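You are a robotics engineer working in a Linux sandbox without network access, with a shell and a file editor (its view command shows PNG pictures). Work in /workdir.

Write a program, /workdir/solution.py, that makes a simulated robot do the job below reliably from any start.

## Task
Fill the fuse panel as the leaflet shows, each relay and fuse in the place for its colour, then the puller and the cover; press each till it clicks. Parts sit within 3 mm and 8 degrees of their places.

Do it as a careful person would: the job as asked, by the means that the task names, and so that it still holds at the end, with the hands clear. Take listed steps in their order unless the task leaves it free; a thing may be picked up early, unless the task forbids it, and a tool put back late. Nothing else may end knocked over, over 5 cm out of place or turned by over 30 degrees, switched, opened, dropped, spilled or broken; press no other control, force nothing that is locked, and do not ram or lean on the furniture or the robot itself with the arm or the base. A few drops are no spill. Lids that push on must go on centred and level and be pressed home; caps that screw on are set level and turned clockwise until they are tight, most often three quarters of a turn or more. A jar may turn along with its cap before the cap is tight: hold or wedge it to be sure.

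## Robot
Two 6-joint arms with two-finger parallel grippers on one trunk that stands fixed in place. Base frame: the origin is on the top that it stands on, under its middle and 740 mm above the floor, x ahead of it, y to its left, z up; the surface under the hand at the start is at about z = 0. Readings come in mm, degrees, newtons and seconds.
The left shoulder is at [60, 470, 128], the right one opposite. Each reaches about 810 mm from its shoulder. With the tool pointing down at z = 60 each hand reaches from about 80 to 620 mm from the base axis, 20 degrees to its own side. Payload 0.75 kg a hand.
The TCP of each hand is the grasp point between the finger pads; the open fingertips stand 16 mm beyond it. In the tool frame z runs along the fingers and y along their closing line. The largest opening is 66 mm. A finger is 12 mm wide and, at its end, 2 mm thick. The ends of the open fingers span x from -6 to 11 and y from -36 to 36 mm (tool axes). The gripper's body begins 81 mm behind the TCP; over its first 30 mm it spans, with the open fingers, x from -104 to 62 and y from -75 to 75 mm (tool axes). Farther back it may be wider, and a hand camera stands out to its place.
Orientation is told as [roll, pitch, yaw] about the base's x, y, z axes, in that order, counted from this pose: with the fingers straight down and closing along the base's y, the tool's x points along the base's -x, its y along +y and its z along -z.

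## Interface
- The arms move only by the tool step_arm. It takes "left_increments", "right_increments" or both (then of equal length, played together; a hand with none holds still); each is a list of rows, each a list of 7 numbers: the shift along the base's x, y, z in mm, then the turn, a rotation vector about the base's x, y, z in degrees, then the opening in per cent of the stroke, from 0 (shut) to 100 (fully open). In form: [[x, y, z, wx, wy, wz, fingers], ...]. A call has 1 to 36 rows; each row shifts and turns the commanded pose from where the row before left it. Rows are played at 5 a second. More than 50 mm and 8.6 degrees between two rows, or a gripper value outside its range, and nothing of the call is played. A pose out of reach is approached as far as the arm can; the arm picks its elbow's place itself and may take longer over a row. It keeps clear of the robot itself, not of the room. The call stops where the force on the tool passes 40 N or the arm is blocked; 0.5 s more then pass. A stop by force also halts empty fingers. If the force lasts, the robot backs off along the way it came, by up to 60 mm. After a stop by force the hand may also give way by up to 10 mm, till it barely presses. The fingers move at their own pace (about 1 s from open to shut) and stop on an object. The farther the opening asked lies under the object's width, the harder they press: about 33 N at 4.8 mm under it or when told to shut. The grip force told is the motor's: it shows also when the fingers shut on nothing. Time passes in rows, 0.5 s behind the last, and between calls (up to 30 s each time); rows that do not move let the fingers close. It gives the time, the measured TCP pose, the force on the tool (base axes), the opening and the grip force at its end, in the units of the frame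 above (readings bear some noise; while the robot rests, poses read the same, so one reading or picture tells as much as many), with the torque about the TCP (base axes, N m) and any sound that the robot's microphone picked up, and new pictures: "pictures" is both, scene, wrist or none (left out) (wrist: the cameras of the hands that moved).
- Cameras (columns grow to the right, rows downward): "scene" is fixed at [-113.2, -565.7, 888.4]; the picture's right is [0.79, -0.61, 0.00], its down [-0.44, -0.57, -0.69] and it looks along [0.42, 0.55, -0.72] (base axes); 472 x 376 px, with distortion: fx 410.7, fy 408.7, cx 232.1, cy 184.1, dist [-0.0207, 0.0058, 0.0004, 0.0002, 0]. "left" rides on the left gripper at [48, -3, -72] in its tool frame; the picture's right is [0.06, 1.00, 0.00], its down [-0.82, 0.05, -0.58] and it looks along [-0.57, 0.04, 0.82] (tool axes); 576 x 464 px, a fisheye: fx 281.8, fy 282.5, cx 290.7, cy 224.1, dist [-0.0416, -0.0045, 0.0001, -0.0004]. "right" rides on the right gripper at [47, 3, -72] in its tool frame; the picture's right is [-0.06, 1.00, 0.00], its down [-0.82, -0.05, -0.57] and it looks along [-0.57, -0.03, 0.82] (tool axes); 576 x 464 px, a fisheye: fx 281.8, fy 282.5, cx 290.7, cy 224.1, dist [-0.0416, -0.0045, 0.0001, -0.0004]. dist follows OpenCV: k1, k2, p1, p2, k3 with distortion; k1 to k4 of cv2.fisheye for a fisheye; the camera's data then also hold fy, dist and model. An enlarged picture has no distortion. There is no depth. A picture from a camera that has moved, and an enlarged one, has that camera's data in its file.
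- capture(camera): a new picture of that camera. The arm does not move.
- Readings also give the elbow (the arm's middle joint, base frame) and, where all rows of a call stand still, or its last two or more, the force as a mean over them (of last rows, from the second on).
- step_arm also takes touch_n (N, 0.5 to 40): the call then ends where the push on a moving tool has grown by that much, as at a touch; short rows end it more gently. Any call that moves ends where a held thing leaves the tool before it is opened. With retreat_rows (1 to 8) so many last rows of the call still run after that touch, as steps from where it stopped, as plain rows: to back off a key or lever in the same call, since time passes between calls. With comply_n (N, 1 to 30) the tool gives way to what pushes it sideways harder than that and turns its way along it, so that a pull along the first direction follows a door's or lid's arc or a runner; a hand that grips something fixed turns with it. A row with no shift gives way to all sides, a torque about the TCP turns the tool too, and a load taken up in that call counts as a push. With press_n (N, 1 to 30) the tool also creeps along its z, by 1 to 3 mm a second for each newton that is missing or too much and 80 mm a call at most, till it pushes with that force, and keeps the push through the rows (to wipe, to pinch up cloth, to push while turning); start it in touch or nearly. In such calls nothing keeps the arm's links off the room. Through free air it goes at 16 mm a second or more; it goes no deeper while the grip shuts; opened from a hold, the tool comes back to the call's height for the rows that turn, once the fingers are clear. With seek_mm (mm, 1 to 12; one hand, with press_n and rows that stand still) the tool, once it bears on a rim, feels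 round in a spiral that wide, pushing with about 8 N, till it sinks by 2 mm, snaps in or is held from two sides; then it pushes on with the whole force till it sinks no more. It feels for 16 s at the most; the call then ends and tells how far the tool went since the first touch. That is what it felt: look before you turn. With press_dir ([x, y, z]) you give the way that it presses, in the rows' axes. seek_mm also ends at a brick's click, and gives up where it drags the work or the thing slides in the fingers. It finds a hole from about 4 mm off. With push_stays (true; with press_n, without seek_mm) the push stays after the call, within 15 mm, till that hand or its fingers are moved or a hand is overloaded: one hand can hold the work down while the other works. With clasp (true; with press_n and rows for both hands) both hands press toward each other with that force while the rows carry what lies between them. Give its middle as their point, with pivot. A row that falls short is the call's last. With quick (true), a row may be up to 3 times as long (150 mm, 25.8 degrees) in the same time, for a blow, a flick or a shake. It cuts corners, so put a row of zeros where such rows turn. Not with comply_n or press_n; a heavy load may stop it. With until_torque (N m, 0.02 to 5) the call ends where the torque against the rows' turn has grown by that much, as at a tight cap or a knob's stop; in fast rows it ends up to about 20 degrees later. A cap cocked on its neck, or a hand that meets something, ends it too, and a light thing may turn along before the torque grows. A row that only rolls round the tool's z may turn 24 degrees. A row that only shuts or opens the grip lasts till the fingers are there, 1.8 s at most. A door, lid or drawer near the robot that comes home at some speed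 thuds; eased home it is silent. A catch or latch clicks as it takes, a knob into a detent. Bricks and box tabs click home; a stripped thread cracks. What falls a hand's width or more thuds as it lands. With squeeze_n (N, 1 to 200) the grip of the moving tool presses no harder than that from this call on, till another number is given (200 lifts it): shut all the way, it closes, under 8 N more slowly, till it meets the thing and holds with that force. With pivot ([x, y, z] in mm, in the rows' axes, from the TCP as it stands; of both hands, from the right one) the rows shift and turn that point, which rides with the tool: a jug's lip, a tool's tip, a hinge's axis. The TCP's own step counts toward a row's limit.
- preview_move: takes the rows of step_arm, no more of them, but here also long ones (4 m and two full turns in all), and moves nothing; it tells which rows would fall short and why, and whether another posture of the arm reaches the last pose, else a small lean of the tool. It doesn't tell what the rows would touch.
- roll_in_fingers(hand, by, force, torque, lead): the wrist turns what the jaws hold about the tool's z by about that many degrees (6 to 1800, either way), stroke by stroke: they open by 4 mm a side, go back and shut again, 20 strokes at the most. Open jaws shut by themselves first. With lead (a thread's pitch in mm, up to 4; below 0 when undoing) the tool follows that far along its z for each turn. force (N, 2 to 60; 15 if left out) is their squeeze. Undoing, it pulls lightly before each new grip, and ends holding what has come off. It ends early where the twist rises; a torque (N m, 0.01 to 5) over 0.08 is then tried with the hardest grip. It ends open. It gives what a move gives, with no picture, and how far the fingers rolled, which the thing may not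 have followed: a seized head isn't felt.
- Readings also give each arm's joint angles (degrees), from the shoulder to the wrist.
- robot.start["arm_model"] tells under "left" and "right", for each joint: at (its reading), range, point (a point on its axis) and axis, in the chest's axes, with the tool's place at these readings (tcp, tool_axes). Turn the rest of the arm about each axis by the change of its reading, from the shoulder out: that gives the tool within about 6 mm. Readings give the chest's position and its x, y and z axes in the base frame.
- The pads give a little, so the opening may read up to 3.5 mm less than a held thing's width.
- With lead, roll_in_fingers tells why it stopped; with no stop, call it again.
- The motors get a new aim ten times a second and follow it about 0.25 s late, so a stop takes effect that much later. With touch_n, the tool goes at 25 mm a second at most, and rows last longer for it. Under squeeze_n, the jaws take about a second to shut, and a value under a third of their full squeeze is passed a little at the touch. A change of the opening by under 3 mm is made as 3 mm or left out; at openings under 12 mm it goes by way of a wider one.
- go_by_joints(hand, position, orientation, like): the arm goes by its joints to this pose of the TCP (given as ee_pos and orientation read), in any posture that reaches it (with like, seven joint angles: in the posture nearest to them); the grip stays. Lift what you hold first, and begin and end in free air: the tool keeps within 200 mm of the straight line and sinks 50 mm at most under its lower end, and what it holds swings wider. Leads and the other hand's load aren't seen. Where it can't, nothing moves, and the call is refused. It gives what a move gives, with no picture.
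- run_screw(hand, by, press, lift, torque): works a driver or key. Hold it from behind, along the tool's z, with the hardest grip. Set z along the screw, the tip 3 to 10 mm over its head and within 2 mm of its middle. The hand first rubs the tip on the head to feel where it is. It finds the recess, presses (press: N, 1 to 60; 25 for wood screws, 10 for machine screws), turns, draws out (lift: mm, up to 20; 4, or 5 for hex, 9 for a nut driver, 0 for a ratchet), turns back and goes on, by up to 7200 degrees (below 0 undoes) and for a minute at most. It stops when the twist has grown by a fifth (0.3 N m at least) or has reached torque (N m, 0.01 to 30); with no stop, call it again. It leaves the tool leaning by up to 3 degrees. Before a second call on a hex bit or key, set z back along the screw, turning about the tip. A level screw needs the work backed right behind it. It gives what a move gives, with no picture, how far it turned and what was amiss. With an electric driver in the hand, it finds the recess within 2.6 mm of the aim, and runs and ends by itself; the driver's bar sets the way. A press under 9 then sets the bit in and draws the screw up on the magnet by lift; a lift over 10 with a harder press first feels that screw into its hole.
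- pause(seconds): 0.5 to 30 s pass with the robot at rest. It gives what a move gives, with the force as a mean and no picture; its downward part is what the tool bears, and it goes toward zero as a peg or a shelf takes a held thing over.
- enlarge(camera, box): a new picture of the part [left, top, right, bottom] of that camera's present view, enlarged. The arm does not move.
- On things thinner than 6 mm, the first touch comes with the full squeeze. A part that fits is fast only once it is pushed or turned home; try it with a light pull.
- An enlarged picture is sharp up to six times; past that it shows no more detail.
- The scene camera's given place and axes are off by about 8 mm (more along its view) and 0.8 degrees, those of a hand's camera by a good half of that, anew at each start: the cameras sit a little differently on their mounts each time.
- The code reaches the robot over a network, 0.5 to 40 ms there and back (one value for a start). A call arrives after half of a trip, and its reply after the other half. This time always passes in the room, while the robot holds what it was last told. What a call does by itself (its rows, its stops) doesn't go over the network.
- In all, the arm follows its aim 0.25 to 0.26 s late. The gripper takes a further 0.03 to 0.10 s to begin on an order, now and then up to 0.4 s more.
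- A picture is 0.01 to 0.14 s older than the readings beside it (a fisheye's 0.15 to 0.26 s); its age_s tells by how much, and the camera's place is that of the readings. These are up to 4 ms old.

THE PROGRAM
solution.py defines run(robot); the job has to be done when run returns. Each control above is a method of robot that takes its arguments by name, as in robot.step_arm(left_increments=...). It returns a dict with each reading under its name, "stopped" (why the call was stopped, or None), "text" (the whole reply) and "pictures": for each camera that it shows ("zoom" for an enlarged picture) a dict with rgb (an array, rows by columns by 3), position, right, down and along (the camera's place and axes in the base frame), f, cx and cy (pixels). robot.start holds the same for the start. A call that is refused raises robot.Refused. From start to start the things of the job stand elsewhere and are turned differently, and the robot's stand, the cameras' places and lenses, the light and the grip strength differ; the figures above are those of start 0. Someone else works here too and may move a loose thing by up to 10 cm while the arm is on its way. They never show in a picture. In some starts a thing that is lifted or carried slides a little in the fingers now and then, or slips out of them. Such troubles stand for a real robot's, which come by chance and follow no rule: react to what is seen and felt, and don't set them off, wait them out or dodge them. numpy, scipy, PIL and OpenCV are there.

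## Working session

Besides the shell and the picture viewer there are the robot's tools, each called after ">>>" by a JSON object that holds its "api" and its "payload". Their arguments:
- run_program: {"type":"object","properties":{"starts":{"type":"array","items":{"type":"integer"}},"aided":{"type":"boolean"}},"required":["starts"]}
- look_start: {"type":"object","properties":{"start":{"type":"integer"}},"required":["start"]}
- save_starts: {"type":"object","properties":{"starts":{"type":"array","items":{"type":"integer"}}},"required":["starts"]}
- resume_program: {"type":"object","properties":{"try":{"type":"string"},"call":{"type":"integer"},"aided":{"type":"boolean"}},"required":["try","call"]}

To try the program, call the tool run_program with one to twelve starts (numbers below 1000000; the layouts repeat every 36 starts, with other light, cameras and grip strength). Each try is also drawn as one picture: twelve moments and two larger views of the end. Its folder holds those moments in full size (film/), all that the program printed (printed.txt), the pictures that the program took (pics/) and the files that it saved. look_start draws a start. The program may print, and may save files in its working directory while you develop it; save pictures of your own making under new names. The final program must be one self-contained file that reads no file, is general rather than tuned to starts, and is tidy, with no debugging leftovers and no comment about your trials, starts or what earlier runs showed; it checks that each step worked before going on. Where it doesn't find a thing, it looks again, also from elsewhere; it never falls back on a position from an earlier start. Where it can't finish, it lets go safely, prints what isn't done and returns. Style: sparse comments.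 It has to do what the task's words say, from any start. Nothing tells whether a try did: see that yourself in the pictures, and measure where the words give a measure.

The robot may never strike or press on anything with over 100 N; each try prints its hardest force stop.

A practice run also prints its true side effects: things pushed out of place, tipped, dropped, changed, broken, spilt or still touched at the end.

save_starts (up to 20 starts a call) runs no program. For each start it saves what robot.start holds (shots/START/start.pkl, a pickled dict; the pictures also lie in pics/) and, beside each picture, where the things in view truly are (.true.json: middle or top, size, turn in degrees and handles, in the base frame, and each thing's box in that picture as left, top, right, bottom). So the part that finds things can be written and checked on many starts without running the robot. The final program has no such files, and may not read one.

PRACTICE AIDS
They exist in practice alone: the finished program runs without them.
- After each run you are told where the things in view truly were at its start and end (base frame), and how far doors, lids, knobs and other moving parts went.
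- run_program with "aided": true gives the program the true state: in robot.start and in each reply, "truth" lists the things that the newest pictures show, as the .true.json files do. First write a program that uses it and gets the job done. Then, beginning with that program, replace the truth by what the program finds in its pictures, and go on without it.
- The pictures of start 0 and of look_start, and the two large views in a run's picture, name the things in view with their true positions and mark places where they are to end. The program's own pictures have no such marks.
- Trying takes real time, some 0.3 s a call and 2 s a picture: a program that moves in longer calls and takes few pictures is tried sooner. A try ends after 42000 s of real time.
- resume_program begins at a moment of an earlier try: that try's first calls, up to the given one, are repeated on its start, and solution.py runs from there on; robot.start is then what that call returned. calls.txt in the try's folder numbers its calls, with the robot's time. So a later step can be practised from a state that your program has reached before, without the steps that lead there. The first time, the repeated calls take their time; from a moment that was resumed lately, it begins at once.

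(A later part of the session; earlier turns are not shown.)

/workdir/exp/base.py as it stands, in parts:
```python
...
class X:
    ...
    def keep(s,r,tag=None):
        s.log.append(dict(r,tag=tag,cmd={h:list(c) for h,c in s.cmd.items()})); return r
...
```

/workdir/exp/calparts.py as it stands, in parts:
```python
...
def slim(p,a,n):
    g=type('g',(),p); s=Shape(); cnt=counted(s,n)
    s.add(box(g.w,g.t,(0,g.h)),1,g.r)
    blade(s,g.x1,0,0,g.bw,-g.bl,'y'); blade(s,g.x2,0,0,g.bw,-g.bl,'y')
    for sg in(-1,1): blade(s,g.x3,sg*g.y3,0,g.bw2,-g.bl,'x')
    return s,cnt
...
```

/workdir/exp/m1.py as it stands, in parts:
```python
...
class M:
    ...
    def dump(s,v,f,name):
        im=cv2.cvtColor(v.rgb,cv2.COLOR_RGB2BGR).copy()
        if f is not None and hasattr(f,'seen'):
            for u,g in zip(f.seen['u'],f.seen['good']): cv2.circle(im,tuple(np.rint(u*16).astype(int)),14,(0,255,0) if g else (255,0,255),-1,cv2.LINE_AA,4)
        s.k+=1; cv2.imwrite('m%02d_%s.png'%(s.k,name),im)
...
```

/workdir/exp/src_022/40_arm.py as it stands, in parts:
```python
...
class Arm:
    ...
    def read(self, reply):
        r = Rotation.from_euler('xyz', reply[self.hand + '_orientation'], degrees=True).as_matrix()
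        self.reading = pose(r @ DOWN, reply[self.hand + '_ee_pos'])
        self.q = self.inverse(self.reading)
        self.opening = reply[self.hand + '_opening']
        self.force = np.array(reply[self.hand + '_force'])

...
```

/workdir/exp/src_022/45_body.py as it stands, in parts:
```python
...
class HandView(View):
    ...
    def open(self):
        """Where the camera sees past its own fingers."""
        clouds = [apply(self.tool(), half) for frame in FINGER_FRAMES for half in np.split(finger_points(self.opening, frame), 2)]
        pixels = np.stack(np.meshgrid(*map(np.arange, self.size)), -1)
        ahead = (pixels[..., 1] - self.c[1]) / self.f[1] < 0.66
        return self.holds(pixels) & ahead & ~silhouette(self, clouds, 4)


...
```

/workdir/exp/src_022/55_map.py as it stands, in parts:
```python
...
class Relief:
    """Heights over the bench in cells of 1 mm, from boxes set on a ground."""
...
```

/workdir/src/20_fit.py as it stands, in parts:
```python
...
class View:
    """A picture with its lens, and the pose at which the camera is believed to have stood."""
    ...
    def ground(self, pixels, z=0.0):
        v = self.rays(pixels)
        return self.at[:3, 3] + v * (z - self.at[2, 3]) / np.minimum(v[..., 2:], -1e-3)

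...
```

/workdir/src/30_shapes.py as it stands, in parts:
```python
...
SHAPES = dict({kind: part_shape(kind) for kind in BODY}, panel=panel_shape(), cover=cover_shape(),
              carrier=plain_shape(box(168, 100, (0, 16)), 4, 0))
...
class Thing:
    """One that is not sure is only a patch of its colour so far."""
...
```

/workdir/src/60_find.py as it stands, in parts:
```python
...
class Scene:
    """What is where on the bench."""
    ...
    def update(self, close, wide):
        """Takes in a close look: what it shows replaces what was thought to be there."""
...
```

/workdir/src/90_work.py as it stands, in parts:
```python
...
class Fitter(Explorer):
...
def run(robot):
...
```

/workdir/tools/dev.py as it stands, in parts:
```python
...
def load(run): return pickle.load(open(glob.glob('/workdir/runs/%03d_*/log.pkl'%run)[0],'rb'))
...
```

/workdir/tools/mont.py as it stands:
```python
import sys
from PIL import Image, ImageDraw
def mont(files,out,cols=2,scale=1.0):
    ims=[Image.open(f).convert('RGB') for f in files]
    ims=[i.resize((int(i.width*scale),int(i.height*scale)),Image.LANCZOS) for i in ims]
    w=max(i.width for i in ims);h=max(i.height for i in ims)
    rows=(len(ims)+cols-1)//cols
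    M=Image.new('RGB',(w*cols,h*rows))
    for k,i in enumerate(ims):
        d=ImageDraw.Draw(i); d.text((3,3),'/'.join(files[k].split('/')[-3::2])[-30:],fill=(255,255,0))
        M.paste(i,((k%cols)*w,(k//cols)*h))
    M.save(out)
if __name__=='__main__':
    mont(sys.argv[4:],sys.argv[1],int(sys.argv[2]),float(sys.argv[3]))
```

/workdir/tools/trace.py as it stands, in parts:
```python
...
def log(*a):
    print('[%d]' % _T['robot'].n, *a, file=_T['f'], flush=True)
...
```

>>> {"api": "run_program", "payload": {"starts": [5,6,7,8,9,10]}}

```text
start 5: the program ran to its end; ended at 1161 s after 797 calls; force stops 0; side effects: none; picture: runs/024_start5/film.png
truly, at the start (base frame, mm): cube relay middle [465.0, -88.0, 14.0], turned 46.0 degrees; cube relay middle [200.0, 151.0, 14.0], turned 94.0 degrees; cube relay middle [323.0, -98.0, 19.0], turned -90.0 degrees; slim relay middle [155.0, -253.0, 8.0], turned 12.0 degrees; slim relay middle [152.0, 14.0, 8.0], turned -70.0 degrees; maxi fuse middle [401.0, 98.0, 4.0], turned 110.0 degrees; maxi fuse middle [329.0, 158.0, 12.0], turned 90.0 degrees; maxi fuse middle [482.0, 93.0, 4.0], turned 83.0 degrees; maxi fuse middle [447.0, 183.0, 4.0], turned -95.0 degrees; maxi fuse middle [220.0, -3.0, 4.0], turned -82.0 degrees; maxi fuse middle [470.0, -21.0, 4.0], turned 118.0 degrees; maxi fuse middle [189.0, 292.0, 4.0], turned 49.0 degrees; maxi fuse middle [512.0, 250.0, 4.0], turned -108.0 degrees; fuse puller middle [434.0, -247.0, 25.0], turned -91.0 degrees; panel cover middle [384.0, 448.0, 38.0], turned -141.0 degrees; spare fuse middle [325.0, 218.0, 21.0], turned -90.0 degrees
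truly, at the end (base frame, mm): cube relay middle [343.0, 29.0, 53.0], turned -90.0 degrees; cube relay middle [343.0, 68.0, 53.0], turned -91.0 degrees; cube relay middle [343.0, 107.0, 53.0], turned -91.0 degrees; slim relay middle [343.0, -3.0, 53.0], turned -91.0 degrees; slim relay middle [343.0, -28.0, 52.0], turned -90.0 degrees; maxi fuse middle [289.0, 112.0, 50.0], turned -90.0 degrees; maxi fuse middle [289.0, 2.0, 50.0], turned 90.0 degrees; maxi fuse middle [289.0, 68.0, 50.0], turned 90.0 degrees; maxi fuse middle [289.0, 46.0, 50.0], turned -90.0 degrees; maxi fuse middle [289.0, 24.0, 50.0], turned 90.0 degrees; maxi fuse middle [289.0, 90.0, 50.0], turned -90.0 degrees; maxi fuse middle [289.0, -20.0, 50.0], turned 90.0 degrees; maxi fuse middle [289.0, -42.0, 50.0], turned -90.0 degrees; fuse puller middle [343.0, -50.0, 53.0], turned -90.0 degrees; panel cover middle [315.0, 35.0, 62.0], turned -90.0 degrees; filter element middle [255.0, -420.0, 31.0], turned -90.0 degrees

start 6: the program ran to its end; ended at 1206 s after 818 calls; force stops 0; side effects: none; picture: runs/024_start6/film.png
truly, at the start (base frame, mm): cube relay middle [223.0, 16.0, 14.0], turned 178.0 degrees; cube relay middle [465.0, -14.0, 14.0], turned 89.0 degrees; cube relay middle [94.0, 3.0, 14.0], turned -113.0 degrees; slim relay middle [149.0, 60.0, 8.0], turned -108.0 degrees; slim relay middle [137.0, -96.0, 8.0], turned 88.0 degrees; maxi fuse middle [156.0, 147.0, 4.0], turned -35.0 degrees; maxi fuse middle [445.0, 285.0, 4.0], turned -78.0 degrees; maxi fuse middle [429.0, 50.0, 4.0], turned -136.0 degrees; maxi fuse middle [440.0, 233.0, 4.0], turned 115.0 degrees; maxi fuse middle [326.0, 214.0, 9.0], turned 90.0 degrees; maxi fuse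 middle [154.0, 358.0, 4.0], turned -33.0 degrees; maxi fuse middle [397.0, 233.0, 4.0], turned 164.0 degrees; maxi fuse middle [436.0, 139.0, 4.0], turned 104.0 degrees; fuse puller middle [366.0, -149.0, 25.0], turned -78.0 degrees; panel cover middle [388.0, 494.0, 38.0], turned 54.0 degrees; filter cap middle [365.0, -350.0, 47.0], turned -90.0 degrees
truly, at the end (base frame, mm): cube relay middle [343.0, 79.0, 52.0], turned -89.0 degrees; cube relay middle [343.0, 118.0, 52.0], turned -90.0 degrees; cube relay middle [343.0, 157.0, 52.0], turned -89.0 degrees; slim relay middle [343.0, 47.0, 52.0], turned -90.0 degrees; slim relay middle [343.0, 22.0, 52.0], turned -90.0 degrees; maxi fuse middle [289.0, 162.0, 50.0], turned 90.0 degrees; maxi fuse middle [289.0, 140.0, 50.0], turned 90.0 degrees; maxi fuse middle [289.0, 118.0, 50.0], turned -90.0 degrees; maxi fuse middle [289.0, 8.0, 50.0], turned -90.0 degrees; maxi fuse middle [289.0, 74.0, 50.0], turned -90.0 degrees; maxi fuse middle [289.0, 52.0, 50.0], turned -90.0 degrees; maxi fuse middle [289.0, 30.0, 50.0], turned -90.0 degrees; maxi fuse middle [289.0, 96.0, 50.0], turned -90.0 degrees; fuse puller middle [343.0, 0.0, 53.0], turned -90.0 degrees; panel cover middle [315.0, 85.0, 62.0], turned 90.0 degrees; filter element middle [255.0, -370.0, 31.0], turned -90.0 degrees
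blue fuse: it does not lie as expected

start 7: the program ran to its end; ended at 1150 s after 766 calls; force stops 0; side effects: none; picture: runs/024_start7/film.png
truly, at the start (base frame, mm): cube relay middle [450.0, 135.0, 14.0], turned -12.0 degrees; cube relay middle [388.0, -229.0, 14.0], turned -41.0 degrees; cube relay middle [107.0, -33.0, 14.0], turned -84.0 degrees; slim relay middle [348.0, -45.0, 13.0], turned -90.0 degrees; slim relay middle [452.0, -81.0, 8.0], turned 115.0 degrees; maxi fuse middle [478.0, 350.0, 4.0], turned 100.0 degrees; maxi fuse middle [170.0, 48.0, 4.0], turned 104.0 degrees; maxi fuse middle [166.0, 279.0, 4.0], turned -59.0 degrees; maxi fuse middle [417.0, 26.0, 4.0], turned 84.0 degrees; maxi fuse middle [200.0, 372.0, 4.0], turned 100.0 degrees; maxi fuse middle [484.0, 0.0, 4.0], turned -73.0 degrees; maxi fuse middle [464.0, 219.0, 4.0], turned 140.0 degrees; maxi fuse middle [445.0, 64.0, 4.0], turned -38.0 degrees; fuse puller middle [376.0, -157.0, 25.0], turned -87.0 degrees; panel cover middle [356.0, 486.0, 38.0], turned -94.0 degrees; relay carrier middle [318.0, -134.0, 8.0], turned -87.0 degrees
truly, at the end (base frame, mm): cube relay middle [343.0, 79.0, 52.0], turned -90.0 degrees; cube relay middle [343.0, 118.0, 52.0], turned -90.0 degrees; cube relay middle [343.0, 157.0, 52.0], turned -90.0 degrees; slim relay middle [343.0, 47.0, 52.0], turned -90.0 degrees; slim relay middle [343.0, 22.0, 52.0], turned -90.0 degrees; maxi fuse middle [289.0, 30.0, 50.0], turned -90.0 degrees; maxi fuse middle [289.0, 52.0, 50.0], turned -90.0 degrees; maxi fuse middle [289.0, 118.0, 50.0], turned 90.0 degrees; maxi fuse middle [289.0, 96.0, 50.0], turned 90.0 degrees; maxi fuse middle [289.0, 74.0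, 50.0], turned -90.0 degrees; maxi fuse middle [289.0, 140.0, 50.0], turned 90.0 degrees; maxi fuse middle [289.0, 162.0, 50.0], turned -90.0 degrees; maxi fuse middle [289.0, 8.0, 50.0], turned 90.0 degrees; fuse puller middle [343.0, 0.0, 53.0], turned 90.0 degrees; panel cover middle [315.0, 85.0, 62.0], turned -90.0 degrees; filter element middle [255.0, -370.0, 31.0], turned -90.0 degrees

start 8: the program ran to its end; ended at 1167 s after 774 calls; force stops 0; side effects: none; picture: runs/024_start8/film.png
truly, at the start (base frame, mm): cube relay middle [166.0, -34.0, 14.0], turned -168.0 degrees; cube relay middle [450.0, -136.0, 14.0], turned -15.0 degrees; cube relay middle [153.0, 27.0, 14.0], turned 17.0 degrees; slim relay middle [456.0, -59.0, 8.0], turned 86.0 degrees; slim relay middle [421.0, -302.0, 8.0], turned 82.0 degrees; maxi fuse middle [197.0, 83.0, 4.0], turned -138.0 degrees; maxi fuse middle [453.0, 168.0, 4.0], turned 62.0 degrees; maxi fuse middle [474.0, -9.0, 4.0], turned -124.0 degrees; maxi fuse middle [136.0, 344.0, 4.0], turned -174.0 degrees; maxi fuse middle [112.0, 249.0, 4.0], turned -113.0 degrees; maxi fuse middle [420.0, 75.0, 4.0], turned 175.0 degrees; maxi fuse middle [205.0, 241.0, 4.0], turned 38.0 degrees; maxi fuse middle [193.0, 175.0, 4.0], turned 23.0 degrees; fuse puller middle [375.0, -203.0, 25.0], turned -88.0 degrees; panel cover middle [349.0, 419.0, 38.0], turned -93.0 degrees; relay carrier middle [318.0, -180.0, 8.0], turned -88.0 degrees
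truly, at the end (base frame, mm): cube relay middle [343.0, 107.0, 53.0], turned -90.0 degrees; cube relay middle [343.0, 68.0, 52.0], turned -90.0 degrees; cube relay middle [343.0, 29.0, 53.0], turned -90.0 degrees; slim relay middle [343.0, -3.0, 53.0], turned -89.0 degrees; slim relay middle [343.0, -28.0, 52.0], turned -89.0 degrees; maxi fuse middle [289.0, -20.0, 50.0], turned -90.0 degrees; maxi fuse middle [289.0, 2.0, 50.0], turned 90.0 degrees; maxi fuse middle [289.0, 68.0, 50.0], turned -90.0 degrees; maxi fuse middle [289.0, -42.0, 50.0], turned 90.0 degrees; maxi fuse middle [289.0, 24.0, 51.0], turned -90.0 degrees; maxi fuse middle [289.0, 90.0, 50.0], turned -90.0 degrees; maxi fuse middle [289.0, 112.0, 50.0], turned 90.0 degrees; maxi fuse middle [289.0, 46.0, 51.0], turned -90.0 degrees; fuse puller middle [343.0, -50.0, 53.0], turned -90.0 degrees; panel cover middle [315.0, 35.0, 62.0], turned -90.0 degrees; filter element middle [255.0, -420.0, 31.0], turned -90.0 degrees
green fuse: something is in the way of the left hand
green fuse: something is in the way of the left hand

start 9: the program ran to its end; ended at 316 s after 214 calls; force stops 0; side effects: none; picture: runs/024_start9/film.png
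truly, at the start (base frame, mm): cube relay middle [179.0, -265.0, 14.0], turned 148.0 degrees; cube relay middle [164.0, -42.0, 14.0], turned -73.0 degrees; cube relay middle [307.0, -83.0, 20.0], turned -81.0 degrees; slim relay middle [474.0, -193.0, 8.0], turned -1.0 degrees; slim relay middle [441.0, -94.0, 8.0], turned 48.0 degrees; maxi fuse middle [584.0, 263.0, 4.0], turned -56.0 degrees; maxi fuse middle [339.0, 170.0, 6.0], turned 106.0 degrees; maxi fuse middle [445.0, 182.0, 4.0], turned 154.0 degrees; maxi fuse middle [468.0, 278.0, 4.0], turned 94.0 degrees; maxi fuse middle [459.0, 44.0, 4.0], turned 90.0 degrees; maxi fuse middle [119.0, 42.0, 4.0], turned 164.0 degrees; maxi fuse middle [456.0, 113.0, 4.0], turned -33.0 degrees; maxi fuse middle [89.0, 150.0, 4.0], turned 72.0 degrees; fuse puller middle [352.0, -203.0, 25.0], turned -94.0 degrees; panel cover middle [315.0, 441.0, 38.0], turned -139.0 degrees; relay carrier middle [298.0, -173.0, 8.0], turned -94.0 degrees
truly, at the end (base frame, mm): cube relay middle [343.0, 107.0, 52.0], turned -90.0 degrees; cube relay middle [343.0, 68.0, 52.0], turned -90.0 degrees; cube relay middle [307.0, -83.0, 20.0], turned -81.0 degrees; slim relay middle [474.0, -193.0, 8.0], turned -1.0 degrees; slim relay middle [441.0, -94.0, 8.0], turned 48.0 degrees; maxi fuse middle [584.0, 263.0, 4.0], turned -56.0 degrees; maxi fuse middle [339.0, 170.0, 6.0], turned 106.0 degrees; maxi fuse middle [445.0, 182.0, 4.0], turned 154.0 degrees; maxi fuse middle [468.0, 278.0, 4.0], turned 94.0 degrees; maxi fuse middle [459.0, 44.0, 4.0], turned 90.0 degrees; maxi fuse middle [119.0, 42.0, 4.0], turned 164.0 degrees; maxi fuse middle [456.0, 113.0, 4.0], turned -33.0 degrees; maxi fuse middle [89.0, 150.0,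 4.0], turned 72.0 degrees; fuse puller middle [352.0, -203.0, 25.0], turned -94.0 degrees; panel cover middle [315.0, 441.0, 38.0], turned -139.0 degrees; filter element middle [255.0, -420.0, 31.0], turned -90.0 degrees
black cube: it does not lie as expected
Giving up: not all things are to be found. Not done: black cube, purple slim, teal slim, orange fuse, yellow fuse, blue fuse, green fuse, red fuse, yellow fuse, orange fuse, green fuse, white puller, clear cover

start 10: the program ran to its end; ended at 1520 s after 1074 calls; force stops 0; side effects: none; picture: runs/024_start10/film.png
truly, at the start (base frame, mm): cube relay middle [202.0, -80.0, 14.0], turned 72.0 degrees; cube relay middle [466.0, -68.0, 14.0], turned 61.0 degrees; cube relay middle [433.0, -243.0, 14.0], turned 129.0 degrees; slim relay middle [196.0, 18.0, 8.0], turned -129.0 degrees; slim relay middle [204.0, -147.0, 8.0], turned -67.0 degrees; maxi fuse middle [472.0, 242.0, 4.0], turned -41.0 degrees; maxi fuse middle [404.0, 115.0, 4.0], turned 9.0 degrees; maxi fuse middle [439.0, -153.0, 4.0], turned -158.0 degrees; maxi fuse middle [121.0, 62.0, 4.0], turned -169.0 degrees; maxi fuse middle [405.0, -30.0, 4.0], turned 98.0 degrees; maxi fuse middle [270.0, 103.0, 12.0], turned -158.0 degrees; maxi fuse middle [202.0, 245.0, 4.0], turned -77.0 degrees; maxi fuse middle [466.0, 88.0, 4.0], turned 52.0 degrees; fuse puller middle [275.0, -308.0, 25.0], turned -112.0 degrees; panel cover middle [363.0, 425.0, 38.0], turned 179.0 degrees; spare fuse middle [325.0, 168.0, 21.0], turned -90.0 degrees
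truly, at the end (base frame, mm): cube relay middle [343.0, 57.0, 53.0], turned -90.0 degrees; cube relay middle [343.0, 18.0, 52.0], turned -90.0 degrees; cube relay middle [343.0, -21.0, 53.0], turned -90.0 degrees; slim relay middle [343.0, -53.0, 53.0], turned -90.0 degrees; slim relay middle [343.0, -78.0, 53.0], turned -91.0 degrees; maxi fuse middle [289.0, 62.0, 50.0], turned 90.0 degrees; maxi fuse middle [289.0, 40.0, 50.0], turned -90.0 degrees; maxi fuse middle [289.0, 18.0, 50.0], turned -90.0 degrees; maxi fuse middle [289.0, -92.0, 50.0], turned -90.0 degrees; maxi fuse middle [289.0, -26.0, 50.0], turned -90.0 degrees; maxi fuse middle [289.0, -48.0, 50.0], turned -90.0 degrees; maxi fuse middle [289.0, -70.0, 50.0], turned 90.0 degrees; maxi fuse middle [289.0, -4.0, 50.0], turned 90.0 degrees; fuse puller middle [343.0, -100.0, 53.0], turned 90.0 degrees; panel cover middle [315.0, -15.0, 62.0], turned -90.0 degrees; relay carrier middle [233.0, -262.0, 8.0], turned -113.0 degrees
purple slim: it sits badly in the fingers
yellow fuse: it is not to be made out between the fingers
the yellow fuse slipped out of the left hand
yellow fuse: the fingers missed it
yellow fuse: the yellow fuse slipped out of the left hand
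yellow fuse: the yellow fuse slipped out of the left hand
yellow fuse: the fingers missed it
yellow fuse: the fingers missed it
yellow fuse: the fingers missed it
yellow fuse: the yellow fuse slipped out of the left hand
yellow fuse: the yellow fuse slipped out of the left hand
```

```bash
cd /workdir; cp -r src exp/src_024; sed -n '/INSTALL 2/,$p' runs/024_start9/trace.txt | cut -c1-330 | grep -v "fit sight" | head -50; grep survey runs/024_start9/trace.txt | head -1 | cut -c150-900
```

```text
[141] INSTALL 2 ('cube', 'black', 28, -6.5) t=210 real=235 wait=206
[160] survey 10 [311.6  35.1   0.    0.   -0.   -0.2] [array([-0.4, -0.2,  0.3,  1.1,  0.8,  2.8]), array([-0. , -0.4,  0.4, -0.2,  0.7,  3.4])] carriers [array([ 294.3, -173.1]), array([322.5, 250.4])] cover [311.5 442.3  -0.    0.   -0.  131.5] purple?[467, -190, 11]0.89 teal?[435, -96, 11]0.93 orange?[580, 272, 5]0.92 orange?
[178] survey 10 [311.6  35.1   0.    0.   -0.   -0.2] [array([-0.4, -0.2,  0.3,  1.1,  0.8,  2.8]), array([-0. , -0.4,  0.4, -0.2,  0.7,  3.4])] carriers [array([ 294. , -172.9]), array([322.2, 250.6])] cover [311.  442.6  -0.    0.   -0.  131.3] purple?[467, -192, 11]0.91 teal?[435, -97, 11]0.91 orange?[450, 118, 5]0.92 orange?
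[196] survey 10 [311.6  35.1   0.    0.   -0.   -0.2] [array([-0.4, -0.2,  0.3,  1.1,  0.8,  2.8]), array([-0. , -0.4,  0.4, -0.2,  0.7,  3.4])] carriers [array([ 294.3, -173. ]), array([321.6, 250.7])] cover None purple?[467, -191, 11]0.91 teal?[435, -97, 11]0.89 orange?[449, 119, 5]0.89 brown?[324, 224, 19]0.40 orange?[580, 27
[214] survey 10 [311.6  35.1   0.    0.   -0.   -0.2] [array([-0.4, -0.2,  0.3,  1.1,  0.8,  2.8]), array([-0. , -0.4,  0.4, -0.2,  0.7,  3.4])] carriers [array([ 293.7, -172.9]), array([322.7, 250.4])] cover [311.6 441.7  -0.    0.   -0.  131.5] purple?[467, -190, 11]0.89 teal?[435, -95, 11]0.93 orange?[450, 119, 5]0.92 orange?
[214] END real=353
ers [array([ 294.2, -172.6]), array([322.3, 250.4])] cover None black?[182, -266, 20]0.89 black?[304, -100, 20]0.42 grey?[159, -34, 20]0.94 grey?[181, -267, 20]0.36 purple?[467, -192, 11]0.94 teal?[434, -97, 11]1.06 orange?[450, 120, 5]1.20 orange?[583, 272, 5]0.91 brown?[325, 223, 21]0.32 yellow?[337, 180, 5]0.96 yellow?[122, 43, 5]0.93 blue?[450, 182, 5]0.95 green?[468, 277, 5]0.93 green?[84, 147, 5]0.91 red?[457, 41, 5]0.96 white?[244, -146, 25]0.45 white?[348, -203, 25]0.62 white?[373, 217, 25]0.38 white?[258, 279, 25]0.36
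```

```bash
cd /workdir; ls runs/024_start9/*close* runs/024_start9/*behold*
```

```text
runs/024_start9/t0037_close.jpg
runs/024_start9/t0039_behold.jpg
runs/024_start9/t0044_close.jpg
runs/024_start9/t0047_close.jpg
runs/024_start9/t0050_close.jpg
runs/024_start9/t0053_close.jpg
runs/024_start9/t0056_close.jpg
runs/024_start9/t0058_behold.jpg
runs/024_start9/t0100_close.jpg
runs/024_start9/t0102_behold.jpg
```

```bash
cd /workdir; sed -n '/INSTALL 0/,/INSTALL 1/p' runs/024_start9/trace.txt | cut -c1-200 | head -24; python3 tools/mont.py v/a.jpg 3 0.8 runs/024_start9/t0037* runs/024_start9/t0039* runs/024_start9/t0044_c* runs/024_start9/t0047_c* runs/024_start9/t0050_c* runs/024_start9/t0053_c*
```

```text
[34] INSTALL 0 ('cube', 'black', 28, 72.5) t=60 real=68 wait=52
[34]   examine black?[182, -266, 20]0.89
[36]     fit sight right 0.83 n131 [ 0.5 -1.3  0.   0.1  0.1 -0.2]
[37]     seen black[180, -266, 14]0.91
[37]   pick black[180, -266, 14]0.91 right axis 0 open+10 tilt 0 skew 0
[39]     fit behold right 0.44 n82 [ 1.  -1.3  1.5 -0.1 -0.9 -0.2]
[39] TROUBLE it does not lie as expected
[39]   recover
[41]   examine black?[304, -100, 20]0.42
[43]     fit sight right 0.92 n556 [ 0.6 -0.2  0.2  0.1 -0.1  0.1]
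[44]     seen 
[44]   examine black?[180, -266, 14]0.91
[46]     fit sight right 0.00 n0 [0. 0. 0. 0. 0. 0.]
[47]     seen 
[47]   examine black?[304, -100, 20]0.21
[49]     fit sight right 0.91 n565 [ 0.2 -0.1 -0.3  0.2  0.1  0.1]
[50]     seen teal[434, -100, 8]0.96
[50]   examine black?[304, -100, 20]0.11
[52]     fit sight right 0.83 n139 [-0.7 -0.5 -0.   0.1  0.2 -0.1]
[53]     fit pullers right 0.36 n35 [ 1.1 -1.   0.  -0.  -0.1  0.1]
[53]     fit pullers right 0.93 n114 [-0.1 -0.4 -0.  -0.1 -0.2 -1.3]
[53]     seen teal?[434, -100, 8]0.48 black?[133, -191, 20]0.30
[53]   examine black?[133, -191, 20]0.30
[55]     fit sight right 0.73 n37 [-1.3 -2.9 -2.9 -0.6  0.1  0.1]
```

View /workdir/v/a.jpg

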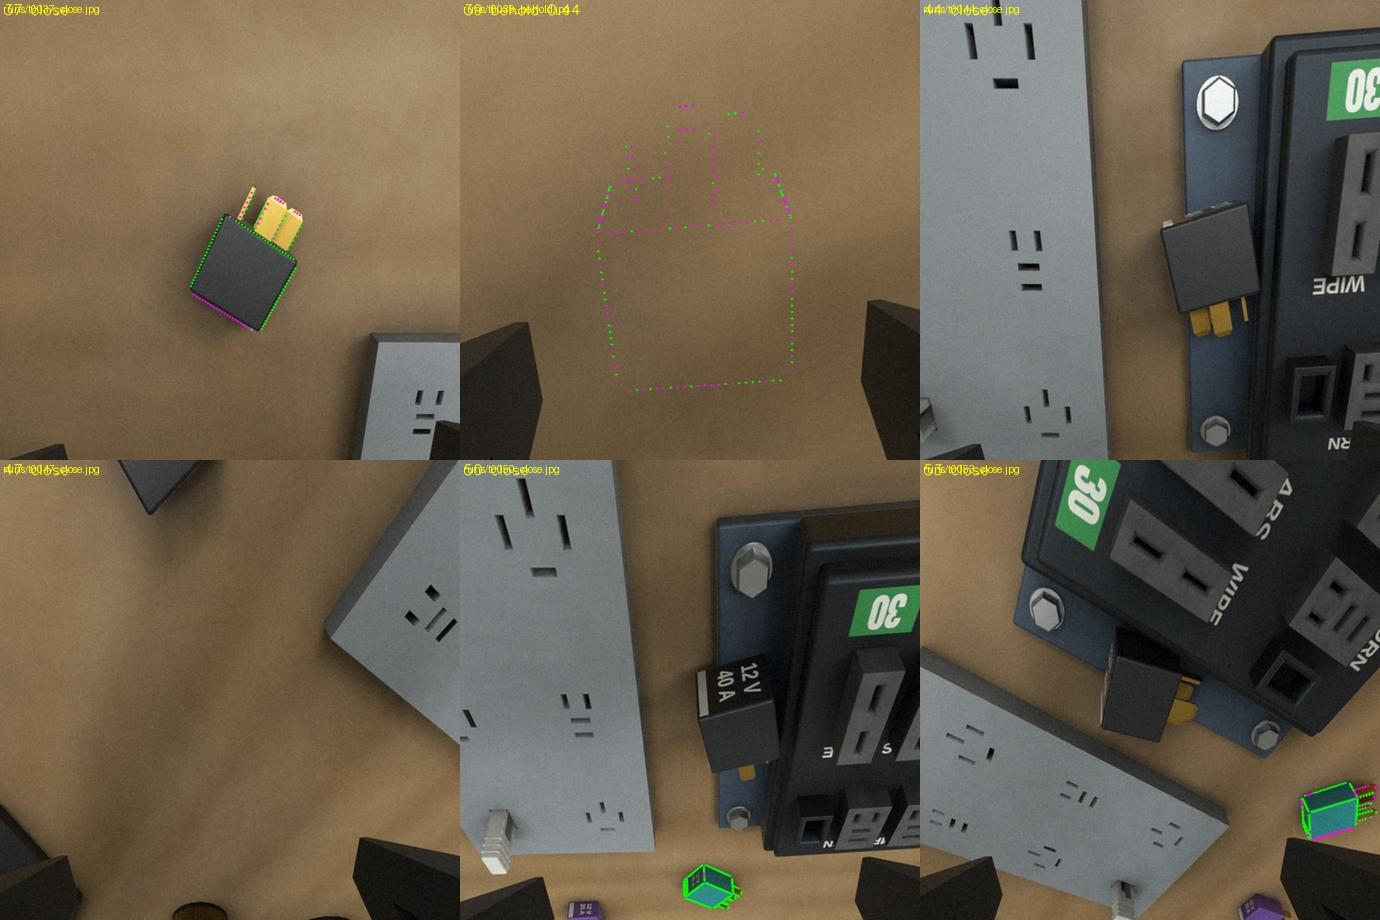

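```bash
cd /workdir; cat > tools/rerun.py <<'EOF'
"""rerun.py RUN SRC [last call]: replays a recorded run with its own sources; dumps the inputs of map/update/pick to RUN/steps.pks"""
import sys, glob, pickle, copy
run_, src = sys.argv[1:3]; last = int(sys.argv[3]) if len(sys.argv) > 3 else 1e9
for _f in sorted(glob.glob(f'/workdir/exp/{src}/[0-9]*.py')): exec(compile(open(_f).read(), _f, 'exec'))
class Done(Exception): pass
class Replay:
    class Refused(Exception): pass
    def __init__(s): s.f = open(f'/workdir/runs/{run_}/log.pks', 'rb'); s.start = pickle.load(s.f)['reply']; s.n = 0; s.next = None
    def __getattr__(s, name):
        def call(**kw):
            try: e = s.next or pickle.load(s.f)
            except Exception: raise Done()
            s.next = None
            if e['name'] != name and name == 'go_by_joints': s.next = e; raise s.Refused()
            assert e['name'] == name, (e['n'], e['name'], name)
            s.n = e['n']
            if s.n > last: raise Done()
            return e['reply']
        return call
R = Replay(); out = open(f'/workdir/runs/{run_}/steps.pks', 'wb')
exec(open('/workdir/tools/slim.py').read())
def hook(cls, name):
    f = getattr(cls, name)
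    def g(self, *a):
        pickle.dump(dict(n=R.n, name=name, scene=getattr(self, 'scene', self), args=a, arms=getattr(self, 'arms', None)), out); out.flush()
        return f(self, *a)
    setattr(cls, name, g)
hook(Scene, 'map'); hook(Scene, 'update')
_b = Fitter.bring
def _bring(self, thing, seat, *a):
    pickle.dump(dict(n=R.n, name='bring', scene=self.scene, args=(thing, seat), arms=self.arms), out); out.flush(); return _b(self, thing, seat, *a)
Fitter.bring = _bring
try: run(R)
except Done: pass
print('replayed to', R.n)
EOF
cat > tools/slim.py <<'EOF'
Scene.__getstate__ = lambda s: dict(s.__dict__, ground=s.ground.astype(np.uint16), outside=s.outside.z.astype(np.uint8))
def _sets(s, d): s.__dict__.update(d); s.ground = s.ground.astype(np.float32); s.outside = Relief([], s.outside.astype(np.float32))
Scene.__setstate__ = _sets
View.__getstate__ = lambda s: {k: v for k, v in s.__dict__.items() if k not in ('smooth', 'tones', 'open')}
def _setv(s, d):
    s.__dict__.update(d); s.smooth = cv2.GaussianBlur((s.rgb * (s.arm.gain if 'gain' in getattr(d.get('arm'), '__dict__', {}) else 1.0)).astype(np.float32), (0, 0), 0.7)
View.__setstate__ = _setv
Thing.__getstate__ = lambda s: {k: v for k, v in s.__dict__.items() if k != 'shape'}
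def _sett(s, d): s.__dict__.update(d); s.shape = SHAPES[s.kind]
Thing.__setstate__ = _sett
def steps(run, keep=lambda e: True):
    f = open(f'/workdir/runs/{run}/steps.pks', 'rb')
    while True:
        try: e = pickle.load(f)
        except EOFError: return
        if keep(e): yield e
EOF
echo "exec(open('/workdir/tools/slim.py').read())" >> tools/replay.py
(time python3 tools/rerun.py 024_start9 src_024 180) 2>&1 | tail -5 &
python3 tools/rerun.py 024_start10 src_024 2>&1 | tail -1; wait; ls -la runs/024_start{9,10}/steps.pks
```

```text
replayed to 181

real	0m46.425s
user	0m45.509s
sys	0m0.396s
replayed to 1062
-rw-r--r-- 1 agent agent 437289541 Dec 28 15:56 runs/024_start10/steps.pks
-rw-r--r-- 1 agent agent 108031633 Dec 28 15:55 runs/024_start9/steps.pks
```

```bash
cd /workdir; sed -n '/INSTALL 3 /,/INSTALL 4 /p' runs/024_start10/trace.txt | grep -v "fit sight\|line_up\|push" | cut -c1-130 | head -24; sed -n '/INSTALL 10 /,/INSTALL 11 /p' runs/024_start10/trace.txt | grep -v "fit sight\|line_up\|recover\|examine" | cut -c1-130 | head -75
```

```text
[197] INSTALL 3 ('slim', 'purple', 28, -38) t=286 real=312 wait=291
[197]   examine purple?[203, 24, 11]0.78
[201]     seen purple[202, 24, 8]0.86
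[201]   pick purple[202, 24, 8]0.86 left axis 0 open+10 tilt 0 skew 0
[203]     fit behold left 0.88 n117 [ 0.6  0.3 -0.3 -0.1  0.3 -0.1]
[209]     grip left 0.0 21.8 32.5 [-0.5  1.6  3.9]
[211]     fit look_in_hand left 0.74 n129 [ 0.  -0.2  0.1  1.5  0.9 -0.3]
[211]     fit look_in_hand left 0.74 n130 [ 0.  -0.2  0.1  1.6  0.9 -0.3]
[211]   hand over at [210.   0. 120.]
[214]     fit look_in_hand left 0.80 n143 [ 0.   0.2 -0.   0.7 -0.2 -0. ]
[218]     fit hand_over right 0.86 n123 [ 3.1 -0.9 -1.1 -2.   0.9 -0.1]
[226]     grip right 0.0 14.1 33.0 [-2.  -5.6  1.2]
[231]     fit look_in_hand right 0.90 n141 [ 1.2 -0.   0.5  0.1 -0.3 -0.2]
[231]     stripe 180 0.12
[231]   plug in right axis 1 depth 10.5 yaw 179
[233]     fit look_in_hand right 0.84 n123 [ 0.1  0.1  0.3  0.2  0.2 -0. ]
[233]     stripe 180 0.06
[243]   plugged False
[243]   plug in right axis 1 depth 10.8 yaw 179
[245]     fit look_in_hand right 0.83 n118 [-0.1 -0.2  0.2 -0.3  0.6  0.3]
[245]     stripe 180 0.08
[255]   plugged False
[255]   plug in right axis 1 depth 11.0 yaw 179
[257]     fit look_in_hand right 0.83 n119 [ 0.3 -0.1  1.8 -0.2  0.5 -1.3]
[696] INSTALL 10 ('fuse', 'yellow', -26, -33) t=990 real=1069 wait=1015
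[700]     seen yellow[277, 107, 13]0.93
[700]   pick yellow[277, 107, 13]0.93 left axis 2 open+13 tilt 12 skew 10
[702]     fit behold left 0.86 n144 [-1.2  1.7 -0.1  3.4 -0.9  7.6]
[706]     grip left 0.0 37.1 9.7 [-2.1  1.1  4.8]
[708] TROUBLE the fingers missed it
[713]     seen yellow[279, 107, 10]0.83
[713]   pick yellow[279, 107, 10]0.83 left axis 2 open+10 tilt 20 skew 0
[715]     fit behold left 0.70 n130 [-0.2  3.2 -2.4 -0.2  1.5  0.1]
[719]     grip left 0.0 32.3 10.0 [-0.4  2.7 -0.3]
[721]     STOPPED stopped in row 4 (left hand): the held thing left the tool; the commanded pose is now the measured one
[721] TROUBLE the yellow fuse slipped out of the left hand
[727]     seen yellow[277, 108, 10]0.85 orange?[291, 119, 15]0.44
[730]     seen orange?[291, 119, 15]0.22
[749] survey 10 [317.3 -13.6   0.    0.   -0.    0.2] [array([ 0.6, -0.5,  0.2, -0.6,  0.1, -4. ]), array([-1.1, -0.5,  0.9,  3. ,
[752]     seen yellow?[279, 110, 23]0.47
[755]     fit pullers left 0.35 n33 [-4.3 -2.1 -0.   0.4 -0.1  0.1]
[755]     seen yellow[279, 107, 10]0.80 brown?[326, 169, 27]0.41
[755]   pick yellow[279, 107, 10]0.80 left axis 2 open+10 tilt 0 skew 0
[757]     fit behold left 0.77 n139 [-1.6  2.1 -2.8 -0.1  1.4 -0.1]
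[761]     grip left 0.0 32.5 10.1 [ 3.6 -3.   7.5]
[763]     STOPPED stopped in row 4 (left hand): the held thing left the tool; the commanded pose is now the measured one
[763] TROUBLE the yellow fuse slipped out of the left hand
[769]     seen brown?[326, 169, 27]0.41 yellow?[277, 107, 10]0.74 orange?[290, 123, 15]0.36
[772]     seen brown?[326, 169, 27]0.41 orange?[290, 123, 15]0.18 yellow[276, 107, 17]0.81
[775]     seen brown?[326, 169, 27]0.20 yellow[276, 107, 14]0.83
[775]   pick yellow[276, 107, 14]0.83 left axis 2 open+16 tilt 13 skew 18
[777]     fit behold left 0.85 n174 [ 0.2  0.8  0.9  0.3 -0.  -0.6]
[781]     grip left 0.0 38.1 9.9 [-0.6 -0.1  5.1]
[783] TROUBLE the fingers missed it
[788]     seen brown?[326, 169, 27]0.20 yellow[277, 106, 14]0.93
[788]   pick yellow[277, 106, 14]0.93 left axis 2 open+16 tilt 17 skew 18
[790]     fit behold left 0.89 n183 [ 1.2  1.4  0.8 -1.1 -0.2  1.6]
[794]     grip left 0.0 38.2 10.1 [-0.8  0.4  4.1]
[796] TROUBLE the fingers missed it
[801]     seen brown?[327, 171, 27]0.57 orange?[290, 118, 17]0.25
[820] survey 10 [317.3 -13.6   0.    0.   -0.    0.2] [array([ 0.6, -0.5,  0.2, -0.6,  0.1, -4. ]), array([-1.1, -0.5,  0.9,  3. ,
[823]     seen yellow[276, 107, 15]0.82
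[823]   pick yellow[276, 107, 15]0.82 left axis 2 open+16 tilt 14 skew 18
[825]     fit behold left 0.94 n174 [ 0.   1.3  0.5  5.8 -0.3  0.4]
[829]     grip left 0.0 37.1 9.4 [ 0.2 -1.7  4.7]
[831] TROUBLE the fingers missed it
[836]     seen yellow[278, 107, 14]0.86
[836]   pick yellow[278, 107, 14]0.86 left axis 2 open+17 tilt 17 skew 20
[838]     fit behold left 0.81 n157 [ 0.4 -3.3 -0.1 -2.9  0.3  1. ]
[844]     grip left 0.0 33.0 9.7 [-0.4  3.7 -0.5]
[846]     STOPPED stopped in row 4 (left hand): the held thing left the tool; the commanded pose is now the measured one
[846] TROUBLE the yellow fuse slipped out of the left hand
[852]     seen yellow[276, 107, 15]0.84
[852]   pick yellow[276, 107, 15]0.84 left axis 0 open+2 tilt 32 skew 0
[855]     fit behold left 0.83 n122 [ 1.  -4.  -0.9 -4.6 -0.9 -0.5]
[863]     grip left 0.0 28.2 32.9 [ 0.7 -0.1  5.2]
[865]     STOPPED stopped in row 5 (left hand): the held thing left the tool; the commanded pose is now the measured one
[865] TROUBLE the yellow fuse slipped out of the left hand
[872]     seen yellow[270, 105, 19]0.80
[872]   pick yellow[270, 105, 19]0.80 left axis 1 open+13 tilt 26 skew 10
[874]     fit behold left 0.89 n157 [-1.4  4.3  4.6 -2.   1.1 -1.4]
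[878]     grip left 0.0 7.0 32.5 [-1.   1.4  7.5]
[880]     fit look_in_hand left 0.89 n98 [ 0.7 -0.2  2.2 -1.   3.6 -0.5]
[880]   plug in left axis 1 depth 14.2 yaw 6
[882]     fit look_in_hand left 0.90 n106 [ 0.   0.1  0.6 -0.2 -0.8  0.7]
[891]     push 6 [-0.  -0.   6.3 -0.2  0.2  0.2] [-1.   1.4  7.8] [] 
[892]     push 12 [ 0.1  0.3  5.8 -0.5  0.6  0.3] [-2.   7.6 11.6] [] 
[893]     push 19 [ 0.1  0.4  5.1 -0.7  1.1  0.5] [-1.2  8.1 17.9] [] 
[894]     push 26 [-0.2  0.4  0.7 -0.6  1.6  0.6] [ 3.  -2.5 22. ] ['snap'] 
[895]     push 0 [-0.5  0.3  0.8 -0.6  1.6  0.5] [-2.8  5.4 -3.8] ['snap'] 
[897]   plugged True
[897] INSTALL 11 ('fuse', 'orange', -26, -55) t=1294 real=1338 wait=1259
```

```bash
cd /workdir; sed -n '/INSTALL 3 /,/INSTALL 4 /p' runs/024_start10/trace.txt | grep -v "fit sight\|line_up\|push" | cut -c1-130 | sed -n '25,60p'; R=runs/024_start10; python3 tools/mont.py v/a.jpg 4 0.75 $R/t0231_look* $R/t0233_look* $R/t0245_look* $R/t0700_close* $R/t0702_beh* $R/t0757_beh* $R/t0855_beh* $R/t0874_beh*
```

```text
[257]     stripe 180 0.07
[267]   plugged False
[267]   plug in right axis 1 depth 12.8 yaw 178
[269]     fit look_in_hand right 0.75 n108 [ 0.4 -0.6  1.6 -0.4  1.   0.7]
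[269]     stripe 180 0.10
[279]   plugged False
[279]   plug in right axis 1 depth 14.3 yaw 177
[281]     fit look_in_hand right 0.86 n124 [-1.2  0.5 -2.6  0.1  1.   0.4]
[281]     stripe 180 0.20
[281]   plugged False
[281] TROUBLE it sits badly in the fingers
[281]   recover
[282]   set down [197.1 -17.   41.6]
[289]   examine purple[194, -18, 24]0.90
[292]     seen purple[197, -20, 13]0.79
[292]   pick purple[197, -20, 13]0.79 left axis 0 open+10 tilt 10 skew 0
[295]     fit behold left 0.86 n85 [ 0.8 -1.2 -2.  -1.   0.1 -0. ]
[303]     grip left 0.0 21.6 33.2 [  3.8 -14.5   0. ]
[305]     fit look_in_hand left 0.74 n120 [-1.1 -0.9 -4.4 -1.3  1.3  0.3]
[305]     fit look_in_hand left 0.78 n103 [-0.   0.8 -8.2  0.9 -0.5 -0.1]
[305]     stripe 0 0.47
[305]   set down [190.  -21.8  33.3]
[309]   pick purple[194, -18, 24]0.90 right axis 1 open+10 tilt 0 skew 0
[312]     fit behold right 0.89 n97 [-2.2 -0.9 -1.1  0.   0.7 -0.4]
[316]     grip right 0.0 14.1 32.7 [0.6 1.5 5.9]
[318]     fit look_in_hand right 0.90 n130 [0.7 0.3 1.5 1.6 0.3 0.2]
[318]     stripe 0 0.91
[318]   plug in right axis 1 depth 11.5 yaw 0
[320]     fit look_in_hand right 0.83 n132 [-0.2 -0.   1.  -0.7 -1.3 -0.4]
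[320]     stripe 0 1.05
[332]   plugged False
[332]   plug in right axis 1 depth 12.5 yaw 1
[334]     fit look_in_hand right 0.88 n140 [ 0.  -0.3  0.2 -1.  -0.1  0.1]
[334]     stripe 0 0.90
[344]   plugged False
[344]   plug in right axis 1 depth 12.7 yaw 1
```

View /workdir/v/a.jpg

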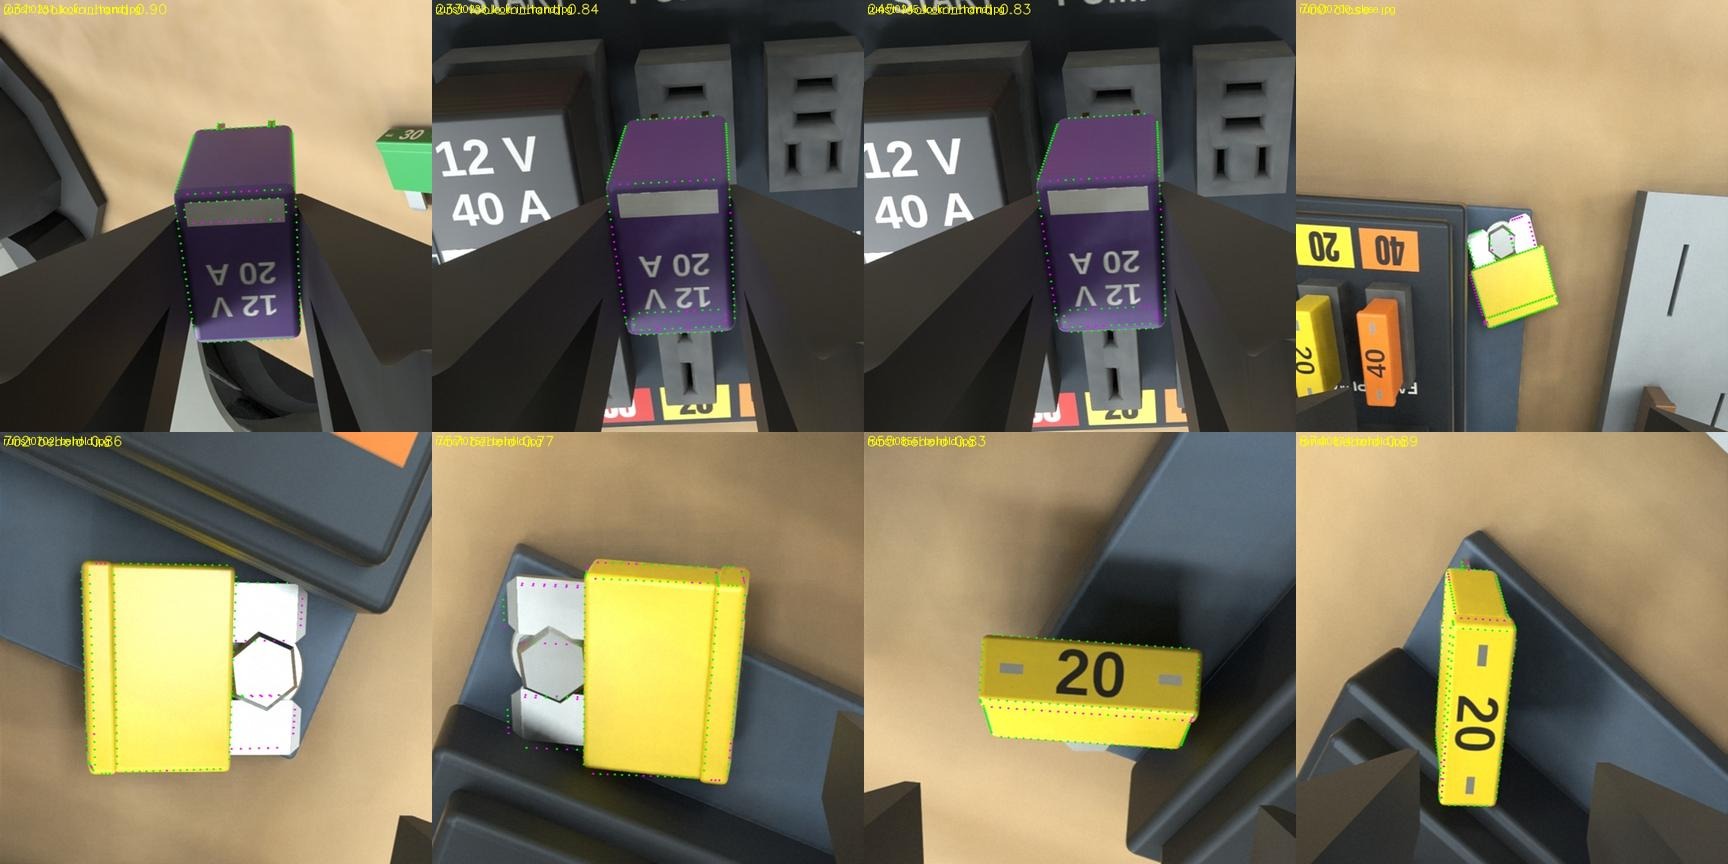

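```bash
cd /workdir; sed -n '/^\[320\]/,/INSTALL 4 /p' runs/024_start10/trace.txt | grep "push\|plug\|line_up\|STOP" | cut -c1-110 | head -30; echo; grep -B7 "in the way" runs/024_start8/trace.txt | cut -c1-150; for r in runs/024_*; do echo $r false $(grep -c "plugged False" $r/trace.txt) press $(grep -c "press home" $r/trace.txt) $(grep stripe $r/trace.txt | awk '{printf "%s/%s ",$3,$4}'); done
```

```text
[325]     line_up [-0.3  0.1 -0.5]
[329]     push 6 [-2.6  0.2 10.9  0.7 -0.4 -0.1] [ 0.9  0.3 17.5] [] 
[330]     push 12 [-2.6  0.3 10.9  0.9 -0.4 -0.2] [ 0.9  0.3 21.8] [] 
[331]     push 0 [-2.5  0.2 10.9  0.9 -0.4 -0.2] [ 1.2  0.  -0.7] [] 
[332]   plugged False
[332]   plug in right axis 1 depth 12.5 yaw 1
[337]     line_up [-0.4 -0.1  0.2]
[341]     push 6 [ 3.4  0.6 10.9  0.5 -0.2 -0.1] [-1.6 -0.8 16.1] [] 
[342]     push 12 [ 3.3  0.7 10.9  0.9 -0.2 -0.2] [ 0.6  1.8 21.9] [] 
[343]     push 0 [ 3.6  0.6 10.9  0.9 -0.3 -0.2] [ 0.8  1.  -0.5] [] 
[344]   plugged False
[344]   plug in right axis 1 depth 12.7 yaw 1
[349]     line_up [-0.3 -0.4  0.5]
[353]     push 6 [0.1 0.3 4.7 0.2 0.2 0. ] [ 2.3  2.9 12.5] [] 
[354]     push 12 [0.1 0.  4.1 0.3 0.1 0. ] [ 2.3  2.2 16.5] [] 
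[355]     push 19 [ 0.3  0.3  3.3  0.5  0.3 -0.3] [ 3.7  2.7 21.2] [] 
[356]     push 26 [ 0.2  0.3 -0.2  0.5  0.6 -0.5] [ 2.1  0.8 24.7] ['snap'] 
[357]     push 0 [ 0.3  0.2 -0.3  0.5  0.6 -0.5] [-5.1 -6.9 -1.8] ['snap'] 
[359]   plugged True

[638] INSTALL 12 ('fuse', 'green', -26, -77) t=969 real=1019 wait=957
[638]   examine green?[150, 349, 5]0.89
[641]     fit sight left 0.00 n0 [0. 0. 0. 0. 0. 0.]
[642]     seen green[150, 341, 4]0.90
[642]   pick green[150, 341, 4]0.90 left axis 0 open+15 tilt 0 skew 15
[644]     fit behold left 0.76 n139 [ 0.3  1.6 -0.7 -0.  -0.3  0.1]
[646]     STOPPED left hand out of reach, approached as far as the arm can
[646] TROUBLE something is in the way of the left hand
[646]   recover
[648]   examine green[149, 341, 5]0.90
[650]     fit sight left 0.63 n39 [ 3.  -1.2  8.7 -0.6 -0.7  0.1]
[651]     seen green[149, 337, 4]0.97
[651]   pick green[149, 337, 4]0.97 left axis 0 open+10 tilt 20 skew 0
[654]     fit behold left 0.88 n143 [ 4.9 -0.7 -0.5 -0.9  0.4  0.1]
[656]     STOPPED left hand out of reach, approached as far as the arm can
[656] TROUBLE something is in the way of the left hand
runs/024_start10 false 8 press 0 0/1.44 0/1.47 0/0.66 0/0.43 0/0.05 0/1.38 180/0.12 180/0.06 180/0.08 180/0.07 180/0.10 180/0.20 0/0.47 0/0.91 0/1.05 0/0.90 0/0.92 180/0.10 0/1.12
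runs/024_start5 false 0 press 0 90/1.43 0/1.41 0/0.31 0/0.66 0/1.54 0/1.45 0/1.19 0/0.85 180/0.05 0/0.82
runs/024_start6 false 1 press 0 0/1.57 0/1.50 0/0.85 0/0.56 0/1.56 0/1.47 0/1.02 0/1.05 0/1.02 0/0.98
runs/024_start7 false 0 press 0 0/1.39 0/1.45 0/0.79 0/0.74 0/1.51 0/1.49 0/1.17 0/0.87 0/0.90 0/0.72
runs/024_start8 false 0 press 0 0/1.53 0/1.48 0/0.42 0/0.61 0/1.51 0/1.44 0/1.26 0/0.79 0/0.38 0/0.78
runs/024_start9 false 0 press 0 0/1.59 0/1.53 0/0.97 0/0.61
```

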